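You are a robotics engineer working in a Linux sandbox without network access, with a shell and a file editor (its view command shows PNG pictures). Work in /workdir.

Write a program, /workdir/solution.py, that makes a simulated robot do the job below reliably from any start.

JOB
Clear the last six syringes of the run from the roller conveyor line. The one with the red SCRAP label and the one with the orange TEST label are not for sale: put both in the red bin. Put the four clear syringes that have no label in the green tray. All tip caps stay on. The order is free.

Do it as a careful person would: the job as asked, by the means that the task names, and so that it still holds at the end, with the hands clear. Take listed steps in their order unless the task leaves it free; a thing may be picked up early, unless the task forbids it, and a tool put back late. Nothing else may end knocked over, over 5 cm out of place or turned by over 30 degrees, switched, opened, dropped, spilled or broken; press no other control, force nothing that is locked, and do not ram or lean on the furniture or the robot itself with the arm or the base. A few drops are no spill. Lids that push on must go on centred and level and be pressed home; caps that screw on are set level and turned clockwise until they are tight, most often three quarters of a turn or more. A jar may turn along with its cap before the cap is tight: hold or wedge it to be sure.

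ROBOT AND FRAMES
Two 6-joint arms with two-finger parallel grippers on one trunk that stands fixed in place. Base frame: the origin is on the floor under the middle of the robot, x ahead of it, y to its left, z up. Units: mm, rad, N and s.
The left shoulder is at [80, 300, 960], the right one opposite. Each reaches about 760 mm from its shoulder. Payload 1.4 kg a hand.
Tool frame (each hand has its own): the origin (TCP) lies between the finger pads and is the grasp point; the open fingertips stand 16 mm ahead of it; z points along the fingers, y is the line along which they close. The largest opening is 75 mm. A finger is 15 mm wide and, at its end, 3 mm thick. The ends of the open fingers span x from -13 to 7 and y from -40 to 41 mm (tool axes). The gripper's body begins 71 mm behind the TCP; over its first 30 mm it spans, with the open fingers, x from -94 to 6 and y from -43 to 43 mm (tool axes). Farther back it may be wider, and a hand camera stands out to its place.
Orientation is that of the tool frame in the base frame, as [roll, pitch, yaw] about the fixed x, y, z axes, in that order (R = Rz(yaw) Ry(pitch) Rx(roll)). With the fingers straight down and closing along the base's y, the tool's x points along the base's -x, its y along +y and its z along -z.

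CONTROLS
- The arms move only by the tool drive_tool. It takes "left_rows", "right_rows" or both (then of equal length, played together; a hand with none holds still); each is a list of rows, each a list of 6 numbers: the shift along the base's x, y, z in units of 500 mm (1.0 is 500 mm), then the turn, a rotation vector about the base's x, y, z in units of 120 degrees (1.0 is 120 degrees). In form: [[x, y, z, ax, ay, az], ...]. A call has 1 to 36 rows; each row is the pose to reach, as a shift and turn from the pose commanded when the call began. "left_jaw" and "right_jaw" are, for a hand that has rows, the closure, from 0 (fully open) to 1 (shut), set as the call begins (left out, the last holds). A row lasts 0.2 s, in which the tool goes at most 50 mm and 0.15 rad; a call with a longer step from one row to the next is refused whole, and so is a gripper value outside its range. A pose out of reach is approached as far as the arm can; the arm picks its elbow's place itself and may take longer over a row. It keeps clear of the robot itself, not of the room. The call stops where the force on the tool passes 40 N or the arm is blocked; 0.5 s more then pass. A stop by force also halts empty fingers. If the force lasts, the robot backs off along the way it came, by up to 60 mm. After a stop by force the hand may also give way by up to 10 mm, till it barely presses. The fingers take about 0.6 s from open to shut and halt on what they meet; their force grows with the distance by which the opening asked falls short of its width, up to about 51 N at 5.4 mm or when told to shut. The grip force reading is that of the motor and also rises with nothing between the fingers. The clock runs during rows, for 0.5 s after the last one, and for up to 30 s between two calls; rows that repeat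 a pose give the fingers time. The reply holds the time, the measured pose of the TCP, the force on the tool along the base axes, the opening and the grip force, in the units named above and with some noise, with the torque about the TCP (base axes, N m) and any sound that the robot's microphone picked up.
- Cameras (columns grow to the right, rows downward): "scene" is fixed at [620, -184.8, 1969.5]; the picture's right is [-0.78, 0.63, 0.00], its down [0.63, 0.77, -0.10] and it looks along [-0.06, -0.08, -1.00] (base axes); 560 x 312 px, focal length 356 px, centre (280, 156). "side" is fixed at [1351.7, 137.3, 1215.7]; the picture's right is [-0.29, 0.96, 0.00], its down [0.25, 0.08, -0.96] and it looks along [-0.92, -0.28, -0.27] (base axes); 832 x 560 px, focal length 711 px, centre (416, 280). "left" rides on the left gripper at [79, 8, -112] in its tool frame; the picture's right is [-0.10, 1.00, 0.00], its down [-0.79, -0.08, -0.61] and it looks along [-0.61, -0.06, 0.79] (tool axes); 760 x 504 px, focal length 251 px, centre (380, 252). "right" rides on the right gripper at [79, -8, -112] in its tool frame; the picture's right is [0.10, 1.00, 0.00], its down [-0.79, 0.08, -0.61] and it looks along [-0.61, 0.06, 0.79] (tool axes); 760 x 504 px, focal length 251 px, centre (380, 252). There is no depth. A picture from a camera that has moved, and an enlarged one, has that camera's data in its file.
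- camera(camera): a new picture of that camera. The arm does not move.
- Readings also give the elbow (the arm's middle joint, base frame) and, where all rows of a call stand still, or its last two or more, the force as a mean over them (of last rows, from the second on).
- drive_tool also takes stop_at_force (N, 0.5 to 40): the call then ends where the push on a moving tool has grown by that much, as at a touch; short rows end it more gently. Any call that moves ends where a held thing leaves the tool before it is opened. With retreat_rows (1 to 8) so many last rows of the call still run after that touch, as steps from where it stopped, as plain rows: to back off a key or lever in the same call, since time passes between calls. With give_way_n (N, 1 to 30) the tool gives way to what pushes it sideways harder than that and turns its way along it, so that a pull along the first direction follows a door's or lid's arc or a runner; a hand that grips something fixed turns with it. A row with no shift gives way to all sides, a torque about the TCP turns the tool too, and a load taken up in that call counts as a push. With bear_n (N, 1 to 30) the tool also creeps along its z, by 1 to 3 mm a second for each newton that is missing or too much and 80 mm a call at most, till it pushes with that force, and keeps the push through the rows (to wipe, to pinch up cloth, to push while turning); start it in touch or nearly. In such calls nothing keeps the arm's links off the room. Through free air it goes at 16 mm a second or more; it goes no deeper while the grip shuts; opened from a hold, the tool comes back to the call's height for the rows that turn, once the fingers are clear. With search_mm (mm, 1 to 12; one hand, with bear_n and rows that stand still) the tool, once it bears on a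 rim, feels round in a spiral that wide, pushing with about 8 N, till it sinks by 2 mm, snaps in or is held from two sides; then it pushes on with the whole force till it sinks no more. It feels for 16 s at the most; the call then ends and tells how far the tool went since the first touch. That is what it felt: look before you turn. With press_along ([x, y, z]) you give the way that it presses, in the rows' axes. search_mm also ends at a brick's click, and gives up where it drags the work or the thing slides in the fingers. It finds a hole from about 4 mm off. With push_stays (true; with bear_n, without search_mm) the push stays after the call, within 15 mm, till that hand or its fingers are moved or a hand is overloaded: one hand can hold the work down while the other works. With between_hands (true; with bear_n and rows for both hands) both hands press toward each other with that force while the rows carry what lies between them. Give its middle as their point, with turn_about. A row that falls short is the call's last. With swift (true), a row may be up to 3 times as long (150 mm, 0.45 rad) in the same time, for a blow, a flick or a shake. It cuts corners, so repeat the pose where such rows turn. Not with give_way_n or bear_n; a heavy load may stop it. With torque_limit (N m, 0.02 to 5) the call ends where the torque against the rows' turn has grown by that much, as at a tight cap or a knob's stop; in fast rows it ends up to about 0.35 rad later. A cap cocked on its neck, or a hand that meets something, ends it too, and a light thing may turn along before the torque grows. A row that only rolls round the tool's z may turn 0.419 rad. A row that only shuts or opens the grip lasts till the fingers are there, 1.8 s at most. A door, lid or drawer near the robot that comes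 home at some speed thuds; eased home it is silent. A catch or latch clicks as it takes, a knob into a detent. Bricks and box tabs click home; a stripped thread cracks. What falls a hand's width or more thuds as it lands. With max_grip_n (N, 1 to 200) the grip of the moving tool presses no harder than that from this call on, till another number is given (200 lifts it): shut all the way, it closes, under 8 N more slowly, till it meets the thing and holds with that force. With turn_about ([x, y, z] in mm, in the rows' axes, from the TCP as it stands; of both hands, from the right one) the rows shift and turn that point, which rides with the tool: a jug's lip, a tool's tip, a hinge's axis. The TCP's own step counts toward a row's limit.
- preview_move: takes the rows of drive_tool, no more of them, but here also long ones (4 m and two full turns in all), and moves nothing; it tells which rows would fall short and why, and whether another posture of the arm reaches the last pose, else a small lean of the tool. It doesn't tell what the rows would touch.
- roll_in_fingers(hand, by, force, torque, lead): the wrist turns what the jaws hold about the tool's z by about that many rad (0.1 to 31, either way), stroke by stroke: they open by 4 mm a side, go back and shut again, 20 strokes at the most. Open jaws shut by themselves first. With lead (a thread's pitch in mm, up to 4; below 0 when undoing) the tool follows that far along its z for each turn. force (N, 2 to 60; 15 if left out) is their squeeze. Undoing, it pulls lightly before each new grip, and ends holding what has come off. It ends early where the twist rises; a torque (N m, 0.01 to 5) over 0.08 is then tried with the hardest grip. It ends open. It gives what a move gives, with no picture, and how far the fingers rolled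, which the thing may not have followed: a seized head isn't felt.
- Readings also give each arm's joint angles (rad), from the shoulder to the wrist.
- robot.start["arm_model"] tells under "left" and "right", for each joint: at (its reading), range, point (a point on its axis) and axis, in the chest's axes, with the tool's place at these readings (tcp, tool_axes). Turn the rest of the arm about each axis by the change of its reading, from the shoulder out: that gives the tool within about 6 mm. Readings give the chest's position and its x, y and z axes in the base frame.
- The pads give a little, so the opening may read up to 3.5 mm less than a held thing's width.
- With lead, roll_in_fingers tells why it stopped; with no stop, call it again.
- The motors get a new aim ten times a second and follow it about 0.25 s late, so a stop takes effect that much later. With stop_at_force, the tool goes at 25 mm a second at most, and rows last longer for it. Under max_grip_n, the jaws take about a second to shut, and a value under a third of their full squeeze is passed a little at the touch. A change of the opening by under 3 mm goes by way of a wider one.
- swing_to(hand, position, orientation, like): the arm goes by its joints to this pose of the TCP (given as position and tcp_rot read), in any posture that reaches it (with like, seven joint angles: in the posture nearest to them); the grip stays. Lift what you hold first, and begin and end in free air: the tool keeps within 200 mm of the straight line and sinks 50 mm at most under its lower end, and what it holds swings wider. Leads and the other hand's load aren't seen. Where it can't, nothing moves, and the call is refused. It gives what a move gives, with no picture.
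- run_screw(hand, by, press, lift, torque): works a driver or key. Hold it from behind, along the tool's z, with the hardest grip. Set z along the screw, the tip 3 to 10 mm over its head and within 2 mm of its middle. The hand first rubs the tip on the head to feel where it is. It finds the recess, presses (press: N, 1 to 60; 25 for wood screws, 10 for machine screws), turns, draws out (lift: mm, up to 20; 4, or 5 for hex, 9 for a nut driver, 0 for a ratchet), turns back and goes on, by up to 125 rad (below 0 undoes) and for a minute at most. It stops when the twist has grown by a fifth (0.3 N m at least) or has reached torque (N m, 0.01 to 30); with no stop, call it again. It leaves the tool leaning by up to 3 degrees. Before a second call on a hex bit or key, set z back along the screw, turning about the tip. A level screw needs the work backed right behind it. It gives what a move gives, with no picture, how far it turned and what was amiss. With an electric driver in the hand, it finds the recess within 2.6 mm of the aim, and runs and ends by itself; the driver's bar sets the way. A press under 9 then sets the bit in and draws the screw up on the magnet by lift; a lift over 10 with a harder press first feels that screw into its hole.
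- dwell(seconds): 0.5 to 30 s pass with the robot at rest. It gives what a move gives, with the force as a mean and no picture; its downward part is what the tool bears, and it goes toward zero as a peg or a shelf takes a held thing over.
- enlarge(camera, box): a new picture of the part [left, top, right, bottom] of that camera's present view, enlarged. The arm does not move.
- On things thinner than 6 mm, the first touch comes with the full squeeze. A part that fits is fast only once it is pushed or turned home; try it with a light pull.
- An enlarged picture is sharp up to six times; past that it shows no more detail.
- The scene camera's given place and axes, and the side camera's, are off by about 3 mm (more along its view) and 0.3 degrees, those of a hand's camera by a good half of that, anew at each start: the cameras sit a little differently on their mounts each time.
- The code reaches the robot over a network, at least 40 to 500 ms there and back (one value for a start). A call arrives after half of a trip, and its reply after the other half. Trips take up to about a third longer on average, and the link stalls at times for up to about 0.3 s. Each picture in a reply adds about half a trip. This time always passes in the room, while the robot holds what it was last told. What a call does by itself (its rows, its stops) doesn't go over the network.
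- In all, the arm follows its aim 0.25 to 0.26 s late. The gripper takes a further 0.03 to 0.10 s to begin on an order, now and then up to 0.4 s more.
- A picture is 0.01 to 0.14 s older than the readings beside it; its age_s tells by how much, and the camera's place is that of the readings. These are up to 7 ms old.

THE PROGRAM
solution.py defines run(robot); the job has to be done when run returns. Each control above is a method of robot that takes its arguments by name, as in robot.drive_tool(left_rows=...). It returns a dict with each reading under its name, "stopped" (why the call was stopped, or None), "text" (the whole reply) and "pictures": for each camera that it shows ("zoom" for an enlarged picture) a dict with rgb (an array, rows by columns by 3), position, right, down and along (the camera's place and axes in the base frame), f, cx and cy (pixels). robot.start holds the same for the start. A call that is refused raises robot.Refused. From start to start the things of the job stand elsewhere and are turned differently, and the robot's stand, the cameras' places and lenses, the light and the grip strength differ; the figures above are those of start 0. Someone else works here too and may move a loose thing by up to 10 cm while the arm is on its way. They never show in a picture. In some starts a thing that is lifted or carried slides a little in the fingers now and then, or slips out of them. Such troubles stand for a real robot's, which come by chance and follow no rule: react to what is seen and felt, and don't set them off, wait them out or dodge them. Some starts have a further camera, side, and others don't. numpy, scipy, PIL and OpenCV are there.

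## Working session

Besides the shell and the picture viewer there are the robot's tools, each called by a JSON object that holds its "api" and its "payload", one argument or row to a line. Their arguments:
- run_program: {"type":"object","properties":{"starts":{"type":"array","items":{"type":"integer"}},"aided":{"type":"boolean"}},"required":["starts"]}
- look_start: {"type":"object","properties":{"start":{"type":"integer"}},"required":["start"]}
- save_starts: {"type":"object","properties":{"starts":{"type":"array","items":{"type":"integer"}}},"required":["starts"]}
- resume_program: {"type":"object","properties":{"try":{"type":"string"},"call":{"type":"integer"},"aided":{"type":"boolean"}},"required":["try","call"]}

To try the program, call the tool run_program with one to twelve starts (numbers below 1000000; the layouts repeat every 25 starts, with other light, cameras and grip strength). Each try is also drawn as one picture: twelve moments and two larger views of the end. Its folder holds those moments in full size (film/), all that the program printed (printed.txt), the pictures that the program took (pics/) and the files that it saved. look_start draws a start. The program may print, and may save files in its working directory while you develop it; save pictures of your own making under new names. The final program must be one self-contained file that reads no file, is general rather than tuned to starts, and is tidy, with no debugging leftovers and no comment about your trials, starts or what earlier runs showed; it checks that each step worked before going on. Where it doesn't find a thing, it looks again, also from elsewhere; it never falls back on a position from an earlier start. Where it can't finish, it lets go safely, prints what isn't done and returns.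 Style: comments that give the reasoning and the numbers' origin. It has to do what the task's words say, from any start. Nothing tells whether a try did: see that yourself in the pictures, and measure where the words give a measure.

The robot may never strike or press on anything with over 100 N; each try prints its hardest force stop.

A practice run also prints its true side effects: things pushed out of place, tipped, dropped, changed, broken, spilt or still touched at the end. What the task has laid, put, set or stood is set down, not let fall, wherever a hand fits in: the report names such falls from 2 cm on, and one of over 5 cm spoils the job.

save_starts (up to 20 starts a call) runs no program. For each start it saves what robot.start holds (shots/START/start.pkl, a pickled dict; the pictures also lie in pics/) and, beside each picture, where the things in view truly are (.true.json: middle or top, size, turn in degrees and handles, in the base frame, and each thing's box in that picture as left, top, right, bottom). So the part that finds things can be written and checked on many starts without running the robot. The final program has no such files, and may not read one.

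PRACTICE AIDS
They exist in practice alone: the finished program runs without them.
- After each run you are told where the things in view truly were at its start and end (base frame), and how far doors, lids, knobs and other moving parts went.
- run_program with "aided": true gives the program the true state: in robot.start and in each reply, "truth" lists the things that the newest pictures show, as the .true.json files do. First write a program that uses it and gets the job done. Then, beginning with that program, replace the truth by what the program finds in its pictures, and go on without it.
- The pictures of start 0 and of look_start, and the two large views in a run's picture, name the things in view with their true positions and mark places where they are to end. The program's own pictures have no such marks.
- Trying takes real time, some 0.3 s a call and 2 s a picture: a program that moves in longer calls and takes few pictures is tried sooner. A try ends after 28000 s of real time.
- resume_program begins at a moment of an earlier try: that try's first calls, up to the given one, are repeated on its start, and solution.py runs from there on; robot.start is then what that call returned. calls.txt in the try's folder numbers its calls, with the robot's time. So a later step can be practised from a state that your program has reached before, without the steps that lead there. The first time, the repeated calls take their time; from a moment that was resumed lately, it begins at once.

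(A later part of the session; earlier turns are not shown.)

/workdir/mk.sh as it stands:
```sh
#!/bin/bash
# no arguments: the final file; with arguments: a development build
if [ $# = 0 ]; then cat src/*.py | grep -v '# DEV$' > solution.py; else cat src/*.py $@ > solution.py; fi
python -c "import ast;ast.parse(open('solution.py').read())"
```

{"api": "run_program", "payload": {
  "starts": [326,327,328,329,330,331,332,333,334,335],
  "aided": true
}}

```text
start 326: the program ran to its end; ended at 391 s after 251 calls; force stops 0; side effects: none; picture: runs/049_start326/film.png
truly, at the start (base frame, mm): syringe middle [521.0, -568.0, 890.0], turned 0.0 degrees; syringe tray middle [636.0, -345.0, 870.0], turned 179.0 degrees; syringe middle [394.0, -567.0, 890.0], turned 0.0 degrees; syringe middle [331.0, -566.0, 890.0], turned 0.0 degrees; syringe middle [267.0, -567.0, 890.0], turned 0.0 degrees; test syringe middle [458.0, -563.0, 890.0], turned 180.0 degrees; reject bin middle [635.0, -175.0, 897.0], turned 90.0 degrees; scrap syringe middle [204.0, -563.0, 890.0], turned 180.0 degrees; syringe plunger middle [204.0, -584.0, 890.0], slid to -0.0 (shut 0.0, open 66.0); tip cap middle [203.0, -497.0, 890.0], turned 180.0 degrees; syringe plunger middle [267.0, -588.0, 890.0], slid to 0.0 (shut 0.0, open 66.0); tip cap middle [267.0, -501.0, 891.0], turned 0.0 degrees; syringe plunger middle [331.0, -587.0, 890.0], slid to 0.0 (shut 0.0, open 66.0); tip cap middle [331.0, -500.0, 891.0], turned 0.0 degrees; roller chain middle [346.0, -560.0, 879.0], slid to -0.0 (shut -4.0, open 36.0); syringe plunger middle [394.0, -588.0, 890.0], slid to -0.0 (shut 0.0, open 66.0)
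truly, at the end (base frame, mm): syringe middle [660.0, -331.0, 875.0], turned 179.0 degrees; syringe tray middle [637.0, -340.0, 870.0], turned 178.0 degrees; syringe middle [687.0, -333.0, 875.0], turned 175.0 degrees; syringe middle [589.0, -347.0, 875.0], turned 173.0 degrees; syringe middle [619.0, -335.0, 875.0], turned 178.0 degrees; test syringe middle [645.0, -168.0, 875.0], turned -88.0 degrees; reject bin middle [635.0, -175.0, 897.0], turned 90.0 degrees; scrap syringe middle [649.0, -201.0, 875.0], turned -85.0 degrees; tip cap middle [579.0, -168.0, 872.0], turned -88.0 degrees; tip cap middle [583.0, -208.0, 872.0], turned -85.0 degrees; tip cap middle [593.0, -281.0, 872.0], turned 173.0 degrees
truly, parts that move: syringe plunger slides from 0 (shut) to 66 (open) mm: -0 at the start, -0 to -0 on the way, -0 at the end; roller chain slides from -4 (shut) to 36 (open) mm: -0 at the start, -0 to -0 on the way, -0 at the end; conveyor emergency stop slides from 0 (shut) to 8 (open) mm: 0 at the start, 0 to 0 on the way, 0 at the end; speed dial turns from 0 (shut) to 100 (open) degrees: 50 at the start, 50 to 50 on the way, 50 at the end
152.3 CALL 95 None heard: thud, thud
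Backing off, since dev drop.
Backing off, since it is unclear how a syringe lies.
220.4 CALL 139 None heard: thud
Backing off, since dev drop.
Done: 4 of 4 syringes seen in the green tray.
Done: 2 of 2 syringes seen in the red bin.

start 327: the program ran to its end; ended at 377 s after 245 calls; force stops 0; side effects: none; picture: runs/049_start327/film.png
truly, at the start (base frame, mm): syringe middle [471.0, -568.0, 890.0], turned 0.0 degrees; syringe tray middle [585.0, -330.0, 870.0], turned 90.0 degrees; syringe middle [344.0, -567.0, 890.0], turned 0.0 degrees; syringe middle [281.0, -566.0, 890.0], turned 0.0 degrees; syringe middle [217.0, -567.0, 890.0], turned 0.0 degrees; test syringe middle [408.0, -563.0, 890.0], turned 180.0 degrees; reject bin middle [570.0, -168.0, 897.0], turned 79.0 degrees; scrap syringe middle [154.0, -563.0, 890.0], turned 180.0 degrees; syringe plunger middle [154.0, -584.0, 890.0], slid to -0.0 (shut 0.0, open 66.0); tip cap middle [153.0, -497.0, 890.0], turned 180.0 degrees; syringe plunger middle [217.0, -588.0, 890.0], slid to 0.0 (shut 0.0, open 66.0); tip cap middle [217.0, -501.0, 891.0], turned 0.0 degrees; syringe plunger middle [281.0, -587.0, 890.0], slid to 0.0 (shut 0.0, open 66.0); tip cap middle [281.0, -500.0, 891.0], turned 0.0 degrees; roller chain middle [296.0, -560.0, 879.0], slid to -0.0 (shut -4.0, open 36.0); syringe plunger middle [344.0, -588.0, 890.0], slid to -0.0 (shut 0.0, open 66.0)
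truly, at the end (base frame, mm): syringe middle [595.0, -312.0, 875.0], turned 92.0 degrees; syringe tray middle [585.0, -330.0, 870.0], turned 90.0 degrees; syringe middle [594.0, -348.0, 875.0], turned 87.0 degrees; syringe middle [594.0, -277.0, 875.0], turned 84.0 degrees; syringe middle [594.0, -376.0, 875.0], turned 92.0 degrees; test syringe middle [583.0, -164.0, 875.0], turned 77.0 degrees; reject bin middle [570.0, -168.0, 897.0], turned 79.0 degrees; scrap syringe middle [568.0, -202.0, 875.0], turned -102.0 degrees; tip cap middle [503.0, -190.0, 872.0], turned -102.0 degrees; tip cap middle [519.0, -150.0, 872.0], turned 77.0 degrees; tip cap middle [528.0, -278.0, 872.0], turned 84.0 degrees; tip cap middle [529.0, -313.0, 872.0], turned 92.0 degrees; syringe plunger middle [589.0, -207.0, 876.0], slid to -0.0 (shut 0.0, open 66.0); syringe plunger middle [604.0, -168.0, 876.0], slid to -0.0 (shut 0.0, open 66.0); tip cap middle [528.0, -348.0, 872.0], turned 87.0 degrees; sponge middle [680.0, -20.0, 876.0]
truly, parts that move: syringe plunger slides from 0 (shut) to 66 (open) mm: -0 at the start, -0 to -0 on the way, -0 at the end; roller chain slides from -4 (shut) to 36 (open) mm: -0 at the start, -0 to -0 on the way, -0 at the end; conveyor emergency stop slides from 0 (shut) to 8 (open) mm: 0 at the start, 0 to 0 on the way, 0 at the end; speed dial turns from 0 (shut) to 100 (open) degrees: 50 at the start, 50 to 50 on the way, 50 at the end
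Backing off, since dev drop.
Backing off, since dev drop.
Done: 4 of 4 syringes seen in the green tray.
Done: 2 of 2 syringes seen in the red bin.

start 328: the program ran to its end; ended at 386 s after 268 calls; force stops 0; side effects: none; picture: runs/049_start328/film.png
truly, at the start (base frame, mm): syringe middle [521.0, -568.0, 890.0], turned 0.0 degrees; syringe tray middle [622.0, -354.0, 872.0], turned -80.0 degrees; syringe middle [394.0, -567.0, 890.0], turned 0.0 degrees; syringe middle [331.0, -566.0, 890.0], turned 0.0 degrees; syringe middle [267.0, -567.0, 890.0], turned 0.0 degrees; test syringe middle [458.0, -563.0, 890.0], turned 180.0 degrees; reject bin middle [614.0, -161.0, 897.0], turned -86.0 degrees; scrap syringe middle [204.0, -563.0, 890.0], turned 180.0 degrees; tip cap middle [203.0, -497.0, 890.0], turned 180.0 degrees; syringe plunger middle [204.0, -584.0, 890.0], slid to -0.0 (shut 0.0, open 66.0); tip cap middle [267.0, -501.0, 891.0], turned 0.0 degrees; syringe plunger middle [267.0, -588.0, 890.0], slid to 0.0 (shut 0.0, open 66.0); tip cap middle [331.0, -500.0, 891.0], turned 0.0 degrees; syringe plunger middle [331.0, -587.0, 890.0], slid to 0.0 (shut 0.0, open 66.0); roller chain middle [346.0, -560.0, 879.0], slid to -0.0 (shut -4.0, open 36.0); tip cap middle [394.0, -501.0, 891.0], turned 0.0 degrees
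truly, at the end (base frame, mm): syringe middle [618.0, -296.0, 875.0], turned 89.0 degrees; syringe tray middle [622.0, -353.0, 872.0], turned -80.0 degrees; syringe middle [614.0, -366.0, 877.0], turned -85.0 degrees; syringe middle [625.0, -330.0, 876.0], turned 93.0 degrees; syringe middle [640.0, -396.0, 877.0], turned 102.0 degrees; test syringe middle [625.0, -152.0, 875.0], turned -82.0 degrees; reject bin middle [614.0, -162.0, 897.0], turned -85.0 degrees; scrap syringe middle [631.0, -184.0, 875.0], turned -86.0 degrees; tip cap middle [559.0, -158.0, 872.0], turned -82.0 degrees; tip cap middle [565.0, -189.0, 872.0], turned -86.0 degrees; tip cap middle [552.0, -305.0, 873.0], turned 89.0 degrees; tip cap middle [561.0, -343.0, 874.0], turned 93.0 degrees; syringe plunger middle [646.0, -150.0, 876.0], slid to -0.0 (shut 0.0, open 66.0)
truly, parts that move: syringe plunger slides from 0 (shut) to 66 (open) mm: -0 at the start, -0 to -0 on the way, -0 at the end; roller chain slides from -4 (shut) to 36 (open) mm: -0 at the start, -0 to -0 on the way, -0 at the end; speed dial turns from 0 (shut) to 100 (open) degrees: 50 at the start, 50 to 50 on the way, 50 at the end; conveyor emergency stop slides from 0 (shut) to 8 (open) mm: 0 at the start, 0 to 0 on the way, 0 at the end
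Backing off, since dev drop.
Backing off, since dev drop.
Done: 4 of 4 syringes seen in the green tray.
Done: 2 of 2 syringes seen in the red bin.

start 329: the program ran to its end; ended at 488 s after 329 calls; force stops 0; side effects: none; picture: runs/049_start329/film.png
truly, at the start (base frame, mm): syringe middle [521.0, -568.0, 890.0], turned 0.0 degrees; syringe tray middle [616.0, -343.0, 872.0], turned 68.0 degrees; syringe middle [394.0, -567.0, 890.0], turned 0.0 degrees; syringe middle [331.0, -566.0, 890.0], turned 0.0 degrees; syringe middle [267.0, -567.0, 890.0], turned 0.0 degrees; test syringe middle [458.0, -563.0, 890.0], turned 180.0 degrees; reject bin middle [704.0, -154.0, 897.0], turned 92.0 degrees; scrap syringe middle [204.0, -563.0, 890.0], turned 180.0 degrees; syringe plunger middle [204.0, -584.0, 890.0], slid to -0.0 (shut 0.0, open 66.0); tip cap middle [203.0, -497.0, 890.0], turned 180.0 degrees; tip cap middle [267.0, -501.0, 891.0], turned 0.0 degrees; syringe plunger middle [267.0, -588.0, 890.0], slid to 0.0 (shut 0.0, open 66.0); tip cap middle [331.0, -500.0, 891.0], turned 0.0 degrees; syringe plunger middle [331.0, -587.0, 890.0], slid to 0.0 (shut 0.0, open 66.0); roller chain middle [346.0, -560.0, 879.0], slid to -0.0 (shut -4.0, open 36.0); tip cap middle [394.0, -501.0, 891.0], turned 0.0 degrees
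truly, at the end (base frame, mm): syringe middle [643.0, -297.0, 875.0], turned 72.0 degrees; syringe tray middle [616.0, -343.0, 872.0], turned 68.0 degrees; syringe middle [633.0, -324.0, 876.0], turned 52.0 degrees; syringe middle [619.0, -356.0, 877.0], turned 64.0 degrees; syringe middle [605.0, -387.0, 878.0], turned 68.0 degrees; test syringe middle [713.0, -129.0, 875.0], turned -88.0 degrees; reject bin middle [704.0, -154.0, 897.0], turned 92.0 degrees; scrap syringe middle [713.0, -155.0, 875.0], turned 87.0 degrees; tip cap middle [581.0, -275.0, 873.0], turned 72.0 degrees; tip cap middle [572.0, -299.0, 873.0], turned 51.0 degrees; tip cap middle [558.0, -333.0, 874.0], turned 64.0 degrees; tip cap middle [544.0, -362.0, 875.0], turned 68.0 degrees
truly, parts that move: syringe plunger slides from 0 (shut) to 66 (open) mm: -0 at the start, -0 to -0 on the way, -0 at the end; roller chain slides from -4 (shut) to 36 (open) mm: -0 at the start, -0 to -0 on the way, -0 at the end; conveyor emergency stop slides from 0 (shut) to 8 (open) mm: 0 at the start, 0 to 0 on the way, 0 at the end; speed dial turns from 0 (shut) to 100 (open) degrees: 50 at the start, 50 to 50 on the way, 50 at the end
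Backing off, since dev drop.
Backing off, since dev drop.
Done: 4 of 4 syringes seen in the green tray.
Done: 2 of 2 syringes seen in the red bin.

start 330: the program ran to its end; ended at 454 s after 296 calls; force stops 0; side effects: none; picture: runs/049_start330/film.png
truly, at the start (base frame, mm): syringe middle [521.0, -568.0, 890.0], turned 0.0 degrees; syringe tray middle [608.0, -349.0, 870.0], turned -97.0 degrees; syringe middle [394.0, -567.0, 890.0], turned 0.0 degrees; syringe middle [331.0, -566.0, 890.0], turned 0.0 degrees; syringe middle [267.0, -567.0, 890.0], turned 0.0 degrees; test syringe middle [458.0, -563.0, 890.0], turned 180.0 degrees; reject bin middle [635.0, -175.0, 897.0], turned 90.0 degrees; scrap syringe middle [204.0, -563.0, 890.0], turned 180.0 degrees; syringe plunger middle [204.0, -584.0, 890.0], slid to -0.0 (shut 0.0, open 66.0); tip cap middle [203.0, -497.0, 890.0], turned 180.0 degrees; syringe plunger middle [267.0, -588.0, 890.0], slid to 0.0 (shut 0.0, open 66.0); tip cap middle [267.0, -501.0, 891.0], turned 0.0 degrees; syringe plunger middle [331.0, -587.0, 890.0], slid to 0.0 (shut 0.0, open 66.0); tip cap middle [331.0, -500.0, 891.0], turned 0.0 degrees; roller chain middle [346.0, -560.0, 879.0], slid to -0.0 (shut -4.0, open 36.0); syringe plunger middle [394.0, -588.0, 890.0], slid to -0.0 (shut 0.0, open 66.0)
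truly, at the end (base frame, mm): syringe middle [620.0, -340.0, 875.0], turned 84.0 degrees; syringe tray middle [609.0, -350.0, 870.0], turned -97.0 degrees; syringe middle [596.0, -396.0, 875.0], turned -99.0 degrees; syringe middle [621.0, -303.0, 875.0], turned 80.0 degrees; syringe middle [613.0, -372.0, 875.0], turned 87.0 degrees; test syringe middle [647.0, -153.0, 875.0], turned 83.0 degrees; reject bin middle [634.0, -172.0, 897.0], turned 89.0 degrees; scrap syringe middle [649.0, -190.0, 875.0], turned -86.0 degrees; tip cap middle [582.0, -147.0, 872.0], turned 83.0 degrees; tip cap middle [583.0, -196.0, 872.0], turned -86.0 degrees; tip cap middle [556.0, -294.0, 872.0], turned 80.0 degrees; tip cap middle [555.0, -330.0, 872.0], turned 84.0 degrees; tip cap middle [548.0, -363.0, 872.0], turned 87.0 degrees
truly, parts that move: syringe plunger slides from 0 (shut) to 66 (open) mm: -0 at the start, -0 to -0 on the way, 0 at the end; roller chain slides from -4 (shut) to 36 (open) mm: -0 at the start, -0 to -0 on the way, -0 at the end; conveyor emergency stop slides from 0 (shut) to 8 (open) mm: 0 at the start, 0 to 0 on the way, 0 at the end; speed dial turns from 0 (shut) to 100 (open) degrees: 50 at the start, 50 to 50 on the way, 50 at the end
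Backing off, since dev drop.
Backing off, since dev drop.
Done: 4 of 4 syringes seen in the green tray.
Done: 2 of 2 syringes seen in the red bin.

start 331: the program ran to its end; ended at 343 s after 228 calls; force stops 0; side effects: none; picture: runs/049_start331/film.png
truly, at the start (base frame, mm): syringe middle [471.0, -568.0, 890.0], turned 0.0 degrees; syringe tray middle [568.0, -341.0, 870.0], turned 2.0 degrees; syringe middle [344.0, -567.0, 890.0], turned 0.0 degrees; syringe middle [281.0, -566.0, 890.0], turned 0.0 degrees; syringe middle [217.0, -567.0, 890.0], turned 0.0 degrees; test syringe middle [408.0, -563.0, 890.0], turned 180.0 degrees; reject bin middle [585.0, -175.0, 897.0], turned 90.0 degrees; scrap syringe middle [154.0, -563.0, 890.0], turned 180.0 degrees; tip cap middle [153.0, -497.0, 890.0], turned 180.0 degrees; syringe plunger middle [154.0, -584.0, 890.0], slid to -0.0 (shut 0.0, open 66.0); tip cap middle [217.0, -501.0, 891.0], turned 0.0 degrees; syringe plunger middle [217.0, -588.0, 890.0], slid to 0.0 (shut 0.0, open 66.0); tip cap middle [281.0, -500.0, 891.0], turned 0.0 degrees; syringe plunger middle [281.0, -587.0, 890.0], slid to 0.0 (shut 0.0, open 66.0); roller chain middle [296.0, -560.0, 879.0], slid to -0.0 (shut -4.0, open 36.0); tip cap middle [344.0, -501.0, 891.0], turned 0.0 degrees
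truly, at the end (base frame, mm): syringe middle [553.0, -366.0, 879.0], turned 165.0 degrees; syringe tray middle [568.0, -341.0, 870.0], turned 2.0 degrees; syringe middle [518.0, -353.0, 875.0], turned 0.0 degrees; syringe middle [583.0, -331.0, 875.0], turned 4.0 degrees; syringe middle [618.0, -351.0, 875.0], turned 5.0 degrees; test syringe middle [596.0, -152.0, 875.0], turned -86.0 degrees; reject bin middle [585.0, -175.0, 897.0], turned 90.0 degrees; scrap syringe middle [598.0, -192.0, 875.0], turned -98.0 degrees; tip cap middle [530.0, -152.0, 872.0], turned -86.0 degrees; tip cap middle [533.0, -181.0, 872.0], turned -98.0 degrees; tip cap middle [517.0, -287.0, 872.0], turned 0.0 degrees; tip cap middle [551.0, -301.0, 870.0], turned 165.0 degrees; syringe plunger middle [518.0, -374.0, 876.0], slid to 0.0 (shut 0.0, open 66.0); sponge middle [680.0, -20.0, 876.0]; syringe plunger middle [617.0, -152.0, 876.0], slid to 0.0 (shut 0.0, open 66.0); syringe plunger middle [619.0, -195.0, 876.0], slid to -0.0 (shut 0.0, open 66.0)
truly, parts that move: syringe plunger slides from 0 (shut) to 66 (open) mm: -0 at the start, -0 to -0 on the way, -0 at the end; roller chain slides from -4 (shut) to 36 (open) mm: -0 at the start, -0 to -0 on the way, -0 at the end; conveyor emergency stop slides from 0 (shut) to 8 (open) mm: 0 at the start, 0 to 0 on the way, 0 at the end; speed dial turns from 0 (shut) to 100 (open) degrees: 50 at the start, 50 to 50 on the way, 50 at the end
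Backing off, since dev drop.
Backing off, since dev drop.
Done: 4 of 4 syringes seen in the green tray.
Done: 2 of 2 syringes seen in the red bin.

start 332: the program ran to its end; ended at 437 s after 238 calls; force stops 0; side effects: none; picture: runs/049_start332/film.png
truly, at the start (base frame, mm): syringe middle [471.0, -568.0, 890.0], turned 0.0 degrees; syringe tray middle [585.0, -330.0, 870.0], turned 90.0 degrees; syringe middle [344.0, -567.0, 890.0], turned 0.0 degrees; syringe middle [281.0, -566.0, 890.0], turned 0.0 degrees; syringe middle [217.0, -567.0, 890.0], turned 0.0 degrees; test syringe middle [408.0, -563.0, 890.0], turned 180.0 degrees; reject bin middle [567.0, -170.0, 897.0], turned 98.0 degrees; scrap syringe middle [154.0, -563.0, 890.0], turned 180.0 degrees; tip cap middle [153.0, -497.0, 890.0], turned 180.0 degrees; syringe plunger middle [154.0, -584.0, 890.0], slid to -0.0 (shut 0.0, open 66.0); tip cap middle [217.0, -501.0, 891.0], turned 0.0 degrees; syringe plunger middle [217.0, -588.0, 890.0], slid to 0.0 (shut 0.0, open 66.0); tip cap middle [281.0, -500.0, 891.0], turned 0.0 degrees; syringe plunger middle [281.0, -587.0, 890.0], slid to 0.0 (shut 0.0, open 66.0); roller chain middle [296.0, -560.0, 879.0], slid to -0.0 (shut -4.0, open 36.0); tip cap middle [344.0, -501.0, 891.0], turned 0.0 degrees
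truly, at the end (base frame, mm): syringe middle [589.0, -346.0, 875.0], turned 93.0 degrees; syringe tray middle [585.0, -330.0, 870.0], turned 90.0 degrees; syringe middle [592.0, -318.0, 875.0], turned 89.0 degrees; syringe middle [592.0, -284.0, 875.0], turned 87.0 degrees; syringe middle [593.0, -379.0, 875.0], turned 90.0 degrees; test syringe middle [576.0, -146.0, 875.0], turned -80.0 degrees; reject bin middle [567.0, -170.0, 897.0], turned 98.0 degrees; scrap syringe middle [579.0, -184.0, 875.0], turned -83.0 degrees; tip cap middle [511.0, -155.0, 872.0], turned -80.0 degrees; tip cap middle [514.0, -192.0, 872.0], turned -83.0 degrees; tip cap middle [526.0, -284.0, 872.0], turned 87.0 degrees; tip cap middle [526.0, -319.0, 872.0], turned 89.0 degrees; syringe plunger middle [597.0, -143.0, 876.0], slid to -0.0 (shut 0.0, open 66.0); tip cap middle [523.0, -348.0, 872.0], turned 93.0 degrees; syringe plunger middle [600.0, -182.0, 876.0], slid to -0.0 (shut 0.0, open 66.0); sponge middle [680.0, -20.0, 876.0]
truly, parts that move: syringe plunger slides from 0 (shut) to 66 (open) mm: -0 at the start, -0 to -0 on the way, -0 at the end; roller chain slides from -4 (shut) to 36 (open) mm: -0 at the start, -0 to -0 on the way, -0 at the end; conveyor emergency stop slides from 0 (shut) to 8 (open) mm: 0 at the start, 0 to 0 on the way, 0 at the end; speed dial turns from 0 (shut) to 100 (open) degrees: 50 at the start, 50 to 50 on the way, 50 at the end
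Backing off, since dev drop.
Done: 4 of 4 syringes seen in the green tray.
Done: 2 of 2 syringes seen in the red bin.

start 333: the program ran to its end; ended at 399 s after 277 calls; force stops 0; side effects: none; picture: runs/049_start333/film.png
truly, at the start (base frame, mm): syringe middle [521.0, -568.0, 890.0], turned 0.0 degrees; syringe tray middle [613.0, -341.0, 870.0], turned 106.0 degrees; syringe middle [394.0, -567.0, 890.0], turned 0.0 degrees; syringe middle [331.0, -566.0, 890.0], turned 0.0 degrees; syringe middle [267.0, -567.0, 890.0], turned 0.0 degrees; test syringe middle [458.0, -563.0, 890.0], turned 180.0 degrees; reject bin middle [635.0, -175.0, 897.0], turned 90.0 degrees; scrap syringe middle [204.0, -563.0, 890.0], turned 180.0 degrees; tip cap middle [203.0, -497.0, 890.0], turned 180.0 degrees; syringe plunger middle [204.0, -584.0, 890.0], slid to -0.0 (shut 0.0, open 66.0); tip cap middle [267.0, -501.0, 891.0], turned 0.0 degrees; syringe plunger middle [267.0, -588.0, 890.0], slid to 0.0 (shut 0.0, open 66.0); tip cap middle [331.0, -500.0, 891.0], turned 0.0 degrees; syringe plunger middle [331.0, -587.0, 890.0], slid to 0.0 (shut 0.0, open 66.0); roller chain middle [346.0, -560.0, 879.0], slid to -0.0 (shut -4.0, open 36.0); tip cap middle [394.0, -501.0, 891.0], turned 0.0 degrees
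truly, at the end (base frame, mm): syringe middle [628.0, -358.0, 875.0], turned 109.0 degrees; syringe tray middle [613.0, -341.0, 870.0], turned 106.0 degrees; syringe middle [606.0, -289.0, 875.0], turned -74.0 degrees; syringe middle [614.0, -320.0, 875.0], turned 71.0 degrees; syringe middle [634.0, -385.0, 875.0], turned 108.0 degrees; test syringe middle [648.0, -155.0, 875.0], turned 68.0 degrees; reject bin middle [635.0, -175.0, 897.0], turned 90.0 degrees; scrap syringe middle [648.0, -211.0, 875.0], turned -92.0 degrees; tip cap middle [584.0, -139.0, 872.0], turned 68.0 degrees; tip cap middle [543.0, -307.0, 872.0], turned -74.0 degrees; tip cap middle [582.0, -209.0, 872.0], turned -92.0 degrees; tip cap middle [551.0, -340.0, 872.0], turned 70.0 degrees
truly, parts that move: syringe plunger slides from 0 (shut) to 66 (open) mm: -0 at the start, -0 to -0 on the way, -0 at the end; roller chain slides from -4 (shut) to 36 (open) mm: -0 at the start, -0 to -0 on the way, -0 at the end; speed dial turns from 0 (shut) to 100 (open) degrees: 50 at the start, 50 to 50 on the way, 50 at the end; conveyor emergency stop slides from 0 (shut) to 8 (open) mm: 0 at the start, 0 to 0 on the way, 0 at the end
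Backing off, since dev drop.
Backing off, since dev drop.
Done: 4 of 4 syringes seen in the green tray.
Done: 2 of 2 syringes seen in the red bin.

start 334: the program ran to its end; ended at 482 s after 280 calls; force stops 0; side effects: none; picture: runs/049_start334/film.png
truly, at the start (base frame, mm): syringe middle [521.0, -618.0, 890.0], turned 0.0 degrees; syringe tray middle [619.0, -377.0, 870.0], turned -109.0 degrees; syringe middle [394.0, -617.0, 890.0], turned 0.0 degrees; syringe middle [331.0, -616.0, 890.0], turned 0.0 degrees; syringe middle [267.0, -617.0, 890.0], turned 0.0 degrees; test syringe middle [458.0, -613.0, 890.0], turned 180.0 degrees; reject bin middle [599.0, -142.0, 897.0], turned -176.0 degrees; scrap syringe middle [204.0, -613.0, 890.0], turned 180.0 degrees; tip cap middle [203.0, -547.0, 890.0], turned 180.0 degrees; syringe plunger middle [204.0, -634.0, 890.0], slid to -0.0 (shut 0.0, open 66.0); tip cap middle [267.0, -551.0, 891.0], turned 0.0 degrees; syringe plunger middle [267.0, -638.0, 890.0], slid to 0.0 (shut 0.0, open 66.0); tip cap middle [331.0, -550.0, 891.0], turned 0.0 degrees; syringe plunger middle [331.0, -637.0, 890.0], slid to 0.0 (shut 0.0, open 66.0); roller chain middle [346.0, -610.0, 879.0], slid to -0.0 (shut -4.0, open 36.0); tip cap middle [394.0, -551.0, 891.0], turned 0.0 degrees
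truly, at the end (base frame, mm): syringe middle [648.0, -336.0, 875.0], turned -112.0 degrees; syringe tray middle [619.0, -379.0, 870.0], turned -109.0 degrees; syringe middle [624.0, -395.0, 875.0], turned 67.0 degrees; syringe middle [612.0, -428.0, 875.0], turned 65.0 degrees; syringe middle [635.0, -360.0, 875.0], turned 71.0 degrees; test syringe middle [626.0, -124.0, 875.0], turned 14.0 degrees; reject bin middle [599.0, -142.0, 897.0], turned -176.0 degrees; scrap syringe middle [608.0, -154.0, 875.0], turned -176.0 degrees; tip cap middle [604.0, -88.0, 872.0], turned -176.0 degrees; syringe plunger middle [610.0, -175.0, 876.0], slid to 0.0 (shut 0.0, open 66.0); syringe plunger middle [624.0, -103.0, 876.0], slid to -0.0 (shut 0.0, open 66.0); tip cap middle [585.0, -315.0, 872.0], turned -112.0 degrees; tip cap middle [632.0, -190.0, 872.0], turned 14.0 degrees; tip cap middle [574.0, -338.0, 872.0], turned 71.0 degrees
truly, parts that move: syringe plunger slides from 0 (shut) to 66 (open) mm: -0 at the start, -0 to -0 on the way, -0 at the end; roller chain slides from -4 (shut) to 36 (open) mm: -0 at the start, -0 to -0 on the way, -0 at the end; conveyor emergency stop slides from 0 (shut) to 8 (open) mm: 0 at the start, 0 to 0 on the way, 0 at the end; speed dial turns from 0 (shut) to 100 (open) degrees: 50 at the start, 50 to 50 on the way, 50 at the end
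Backing off, since dev drop.
Backing off, since dev drop.
Backing off, since the red bin does not look as expected.
Done: 4 of 4 syringes seen in the green tray.
Done: 2 of 2 syringes seen in the red bin.

start 335: the program ran to its end; ended at 472 s after 270 calls; force stops 0; side effects: none; picture: runs/049_start335/film.png
truly, at the start (base frame, mm): syringe middle [521.0, -568.0, 890.0], turned 0.0 degrees; syringe tray middle [621.0, -348.0, 872.0], turned -178.0 degrees; syringe middle [394.0, -567.0, 890.0], turned 0.0 degrees; syringe middle [331.0, -566.0, 890.0], turned 0.0 degrees; syringe middle [267.0, -567.0, 890.0], turned 0.0 degrees; test syringe middle [458.0, -563.0, 890.0], turned 180.0 degrees; reject bin middle [626.0, -175.0, 897.0], turned -91.0 degrees; scrap syringe middle [204.0, -563.0, 890.0], turned 180.0 degrees; tip cap middle [203.0, -497.0, 890.0], turned 180.0 degrees; syringe plunger middle [204.0, -584.0, 890.0], slid to -0.0 (shut 0.0, open 66.0); tip cap middle [267.0, -501.0, 891.0], turned 0.0 degrees; syringe plunger middle [267.0, -588.0, 890.0], slid to 0.0 (shut 0.0, open 66.0); tip cap middle [331.0, -500.0, 891.0], turned 0.0 degrees; syringe plunger middle [331.0, -587.0, 890.0], slid to 0.0 (shut 0.0, open 66.0); roller chain middle [346.0, -560.0, 879.0], slid to -0.0 (shut -4.0, open 36.0); tip cap middle [394.0, -501.0, 891.0], turned 0.0 degrees
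truly, at the end (base frame, mm): syringe middle [568.0, -357.0, 877.0], turned 4.0 degrees; syringe tray middle [621.0, -348.0, 872.0], turned -178.0 degrees; syringe middle [605.0, -337.0, 876.0], turned 178.0 degrees; syringe middle [634.0, -334.0, 876.0], turned 7.0 degrees; syringe middle [667.0, -332.0, 876.0], turned -178.0 degrees; test syringe middle [641.0, -137.0, 875.0], turned -90.0 degrees; reject bin middle [626.0, -175.0, 897.0], turned -91.0 degrees; scrap syringe middle [637.0, -171.0, 875.0], turned -79.0 degrees; tip cap middle [571.0, -174.0, 872.0], turned -79.0 degrees; tip cap middle [575.0, -137.0, 872.0], turned -90.0 degrees; tip cap middle [565.0, -291.0, 873.0], turned 4.0 degrees
truly, parts that move: syringe plunger slides from 0 (shut) to 66 (open) mm: -0 at the start, -0 to -0 on the way, 0 at the end; roller chain slides from -4 (shut) to 36 (open) mm: -0 at the start, -0 to -0 on the way, -0 at the end; speed dial turns from 0 (shut) to 100 (open) degrees: 50 at the start, 50 to 50 on the way, 50 at the end; conveyor emergency stop slides from 0 (shut) to 8 (open) mm: 0 at the start, 0 to 0 on the way, 0 at the end
Backing off, since dev drop.
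Backing off, since dev drop.
Done: 4 of 4 syringes seen in the green tray.
Done: 2 of 2 syringes seen in the red bin.
```

```bash
cd /workdir && ./mk.sh && md5sum solution.py old/final_f.py && python -c "
import numpy as np
r=np.random.default_rng(5)
print([int(25*r.integers(40,39999)+l) for l in (9,10,11,12,14,15,16,17,18,19,20,21)])"
```

```text
1cc92315d44bbd96bf4dacf7894d3771  solution.py
1cc92315d44bbd96bf4dacf7894d3771  old/final_f.py
[671109, 805185, 23636, 808112, 469364, 515790, 630591, 286517, 979518, 54894, 278645, 383996]
```

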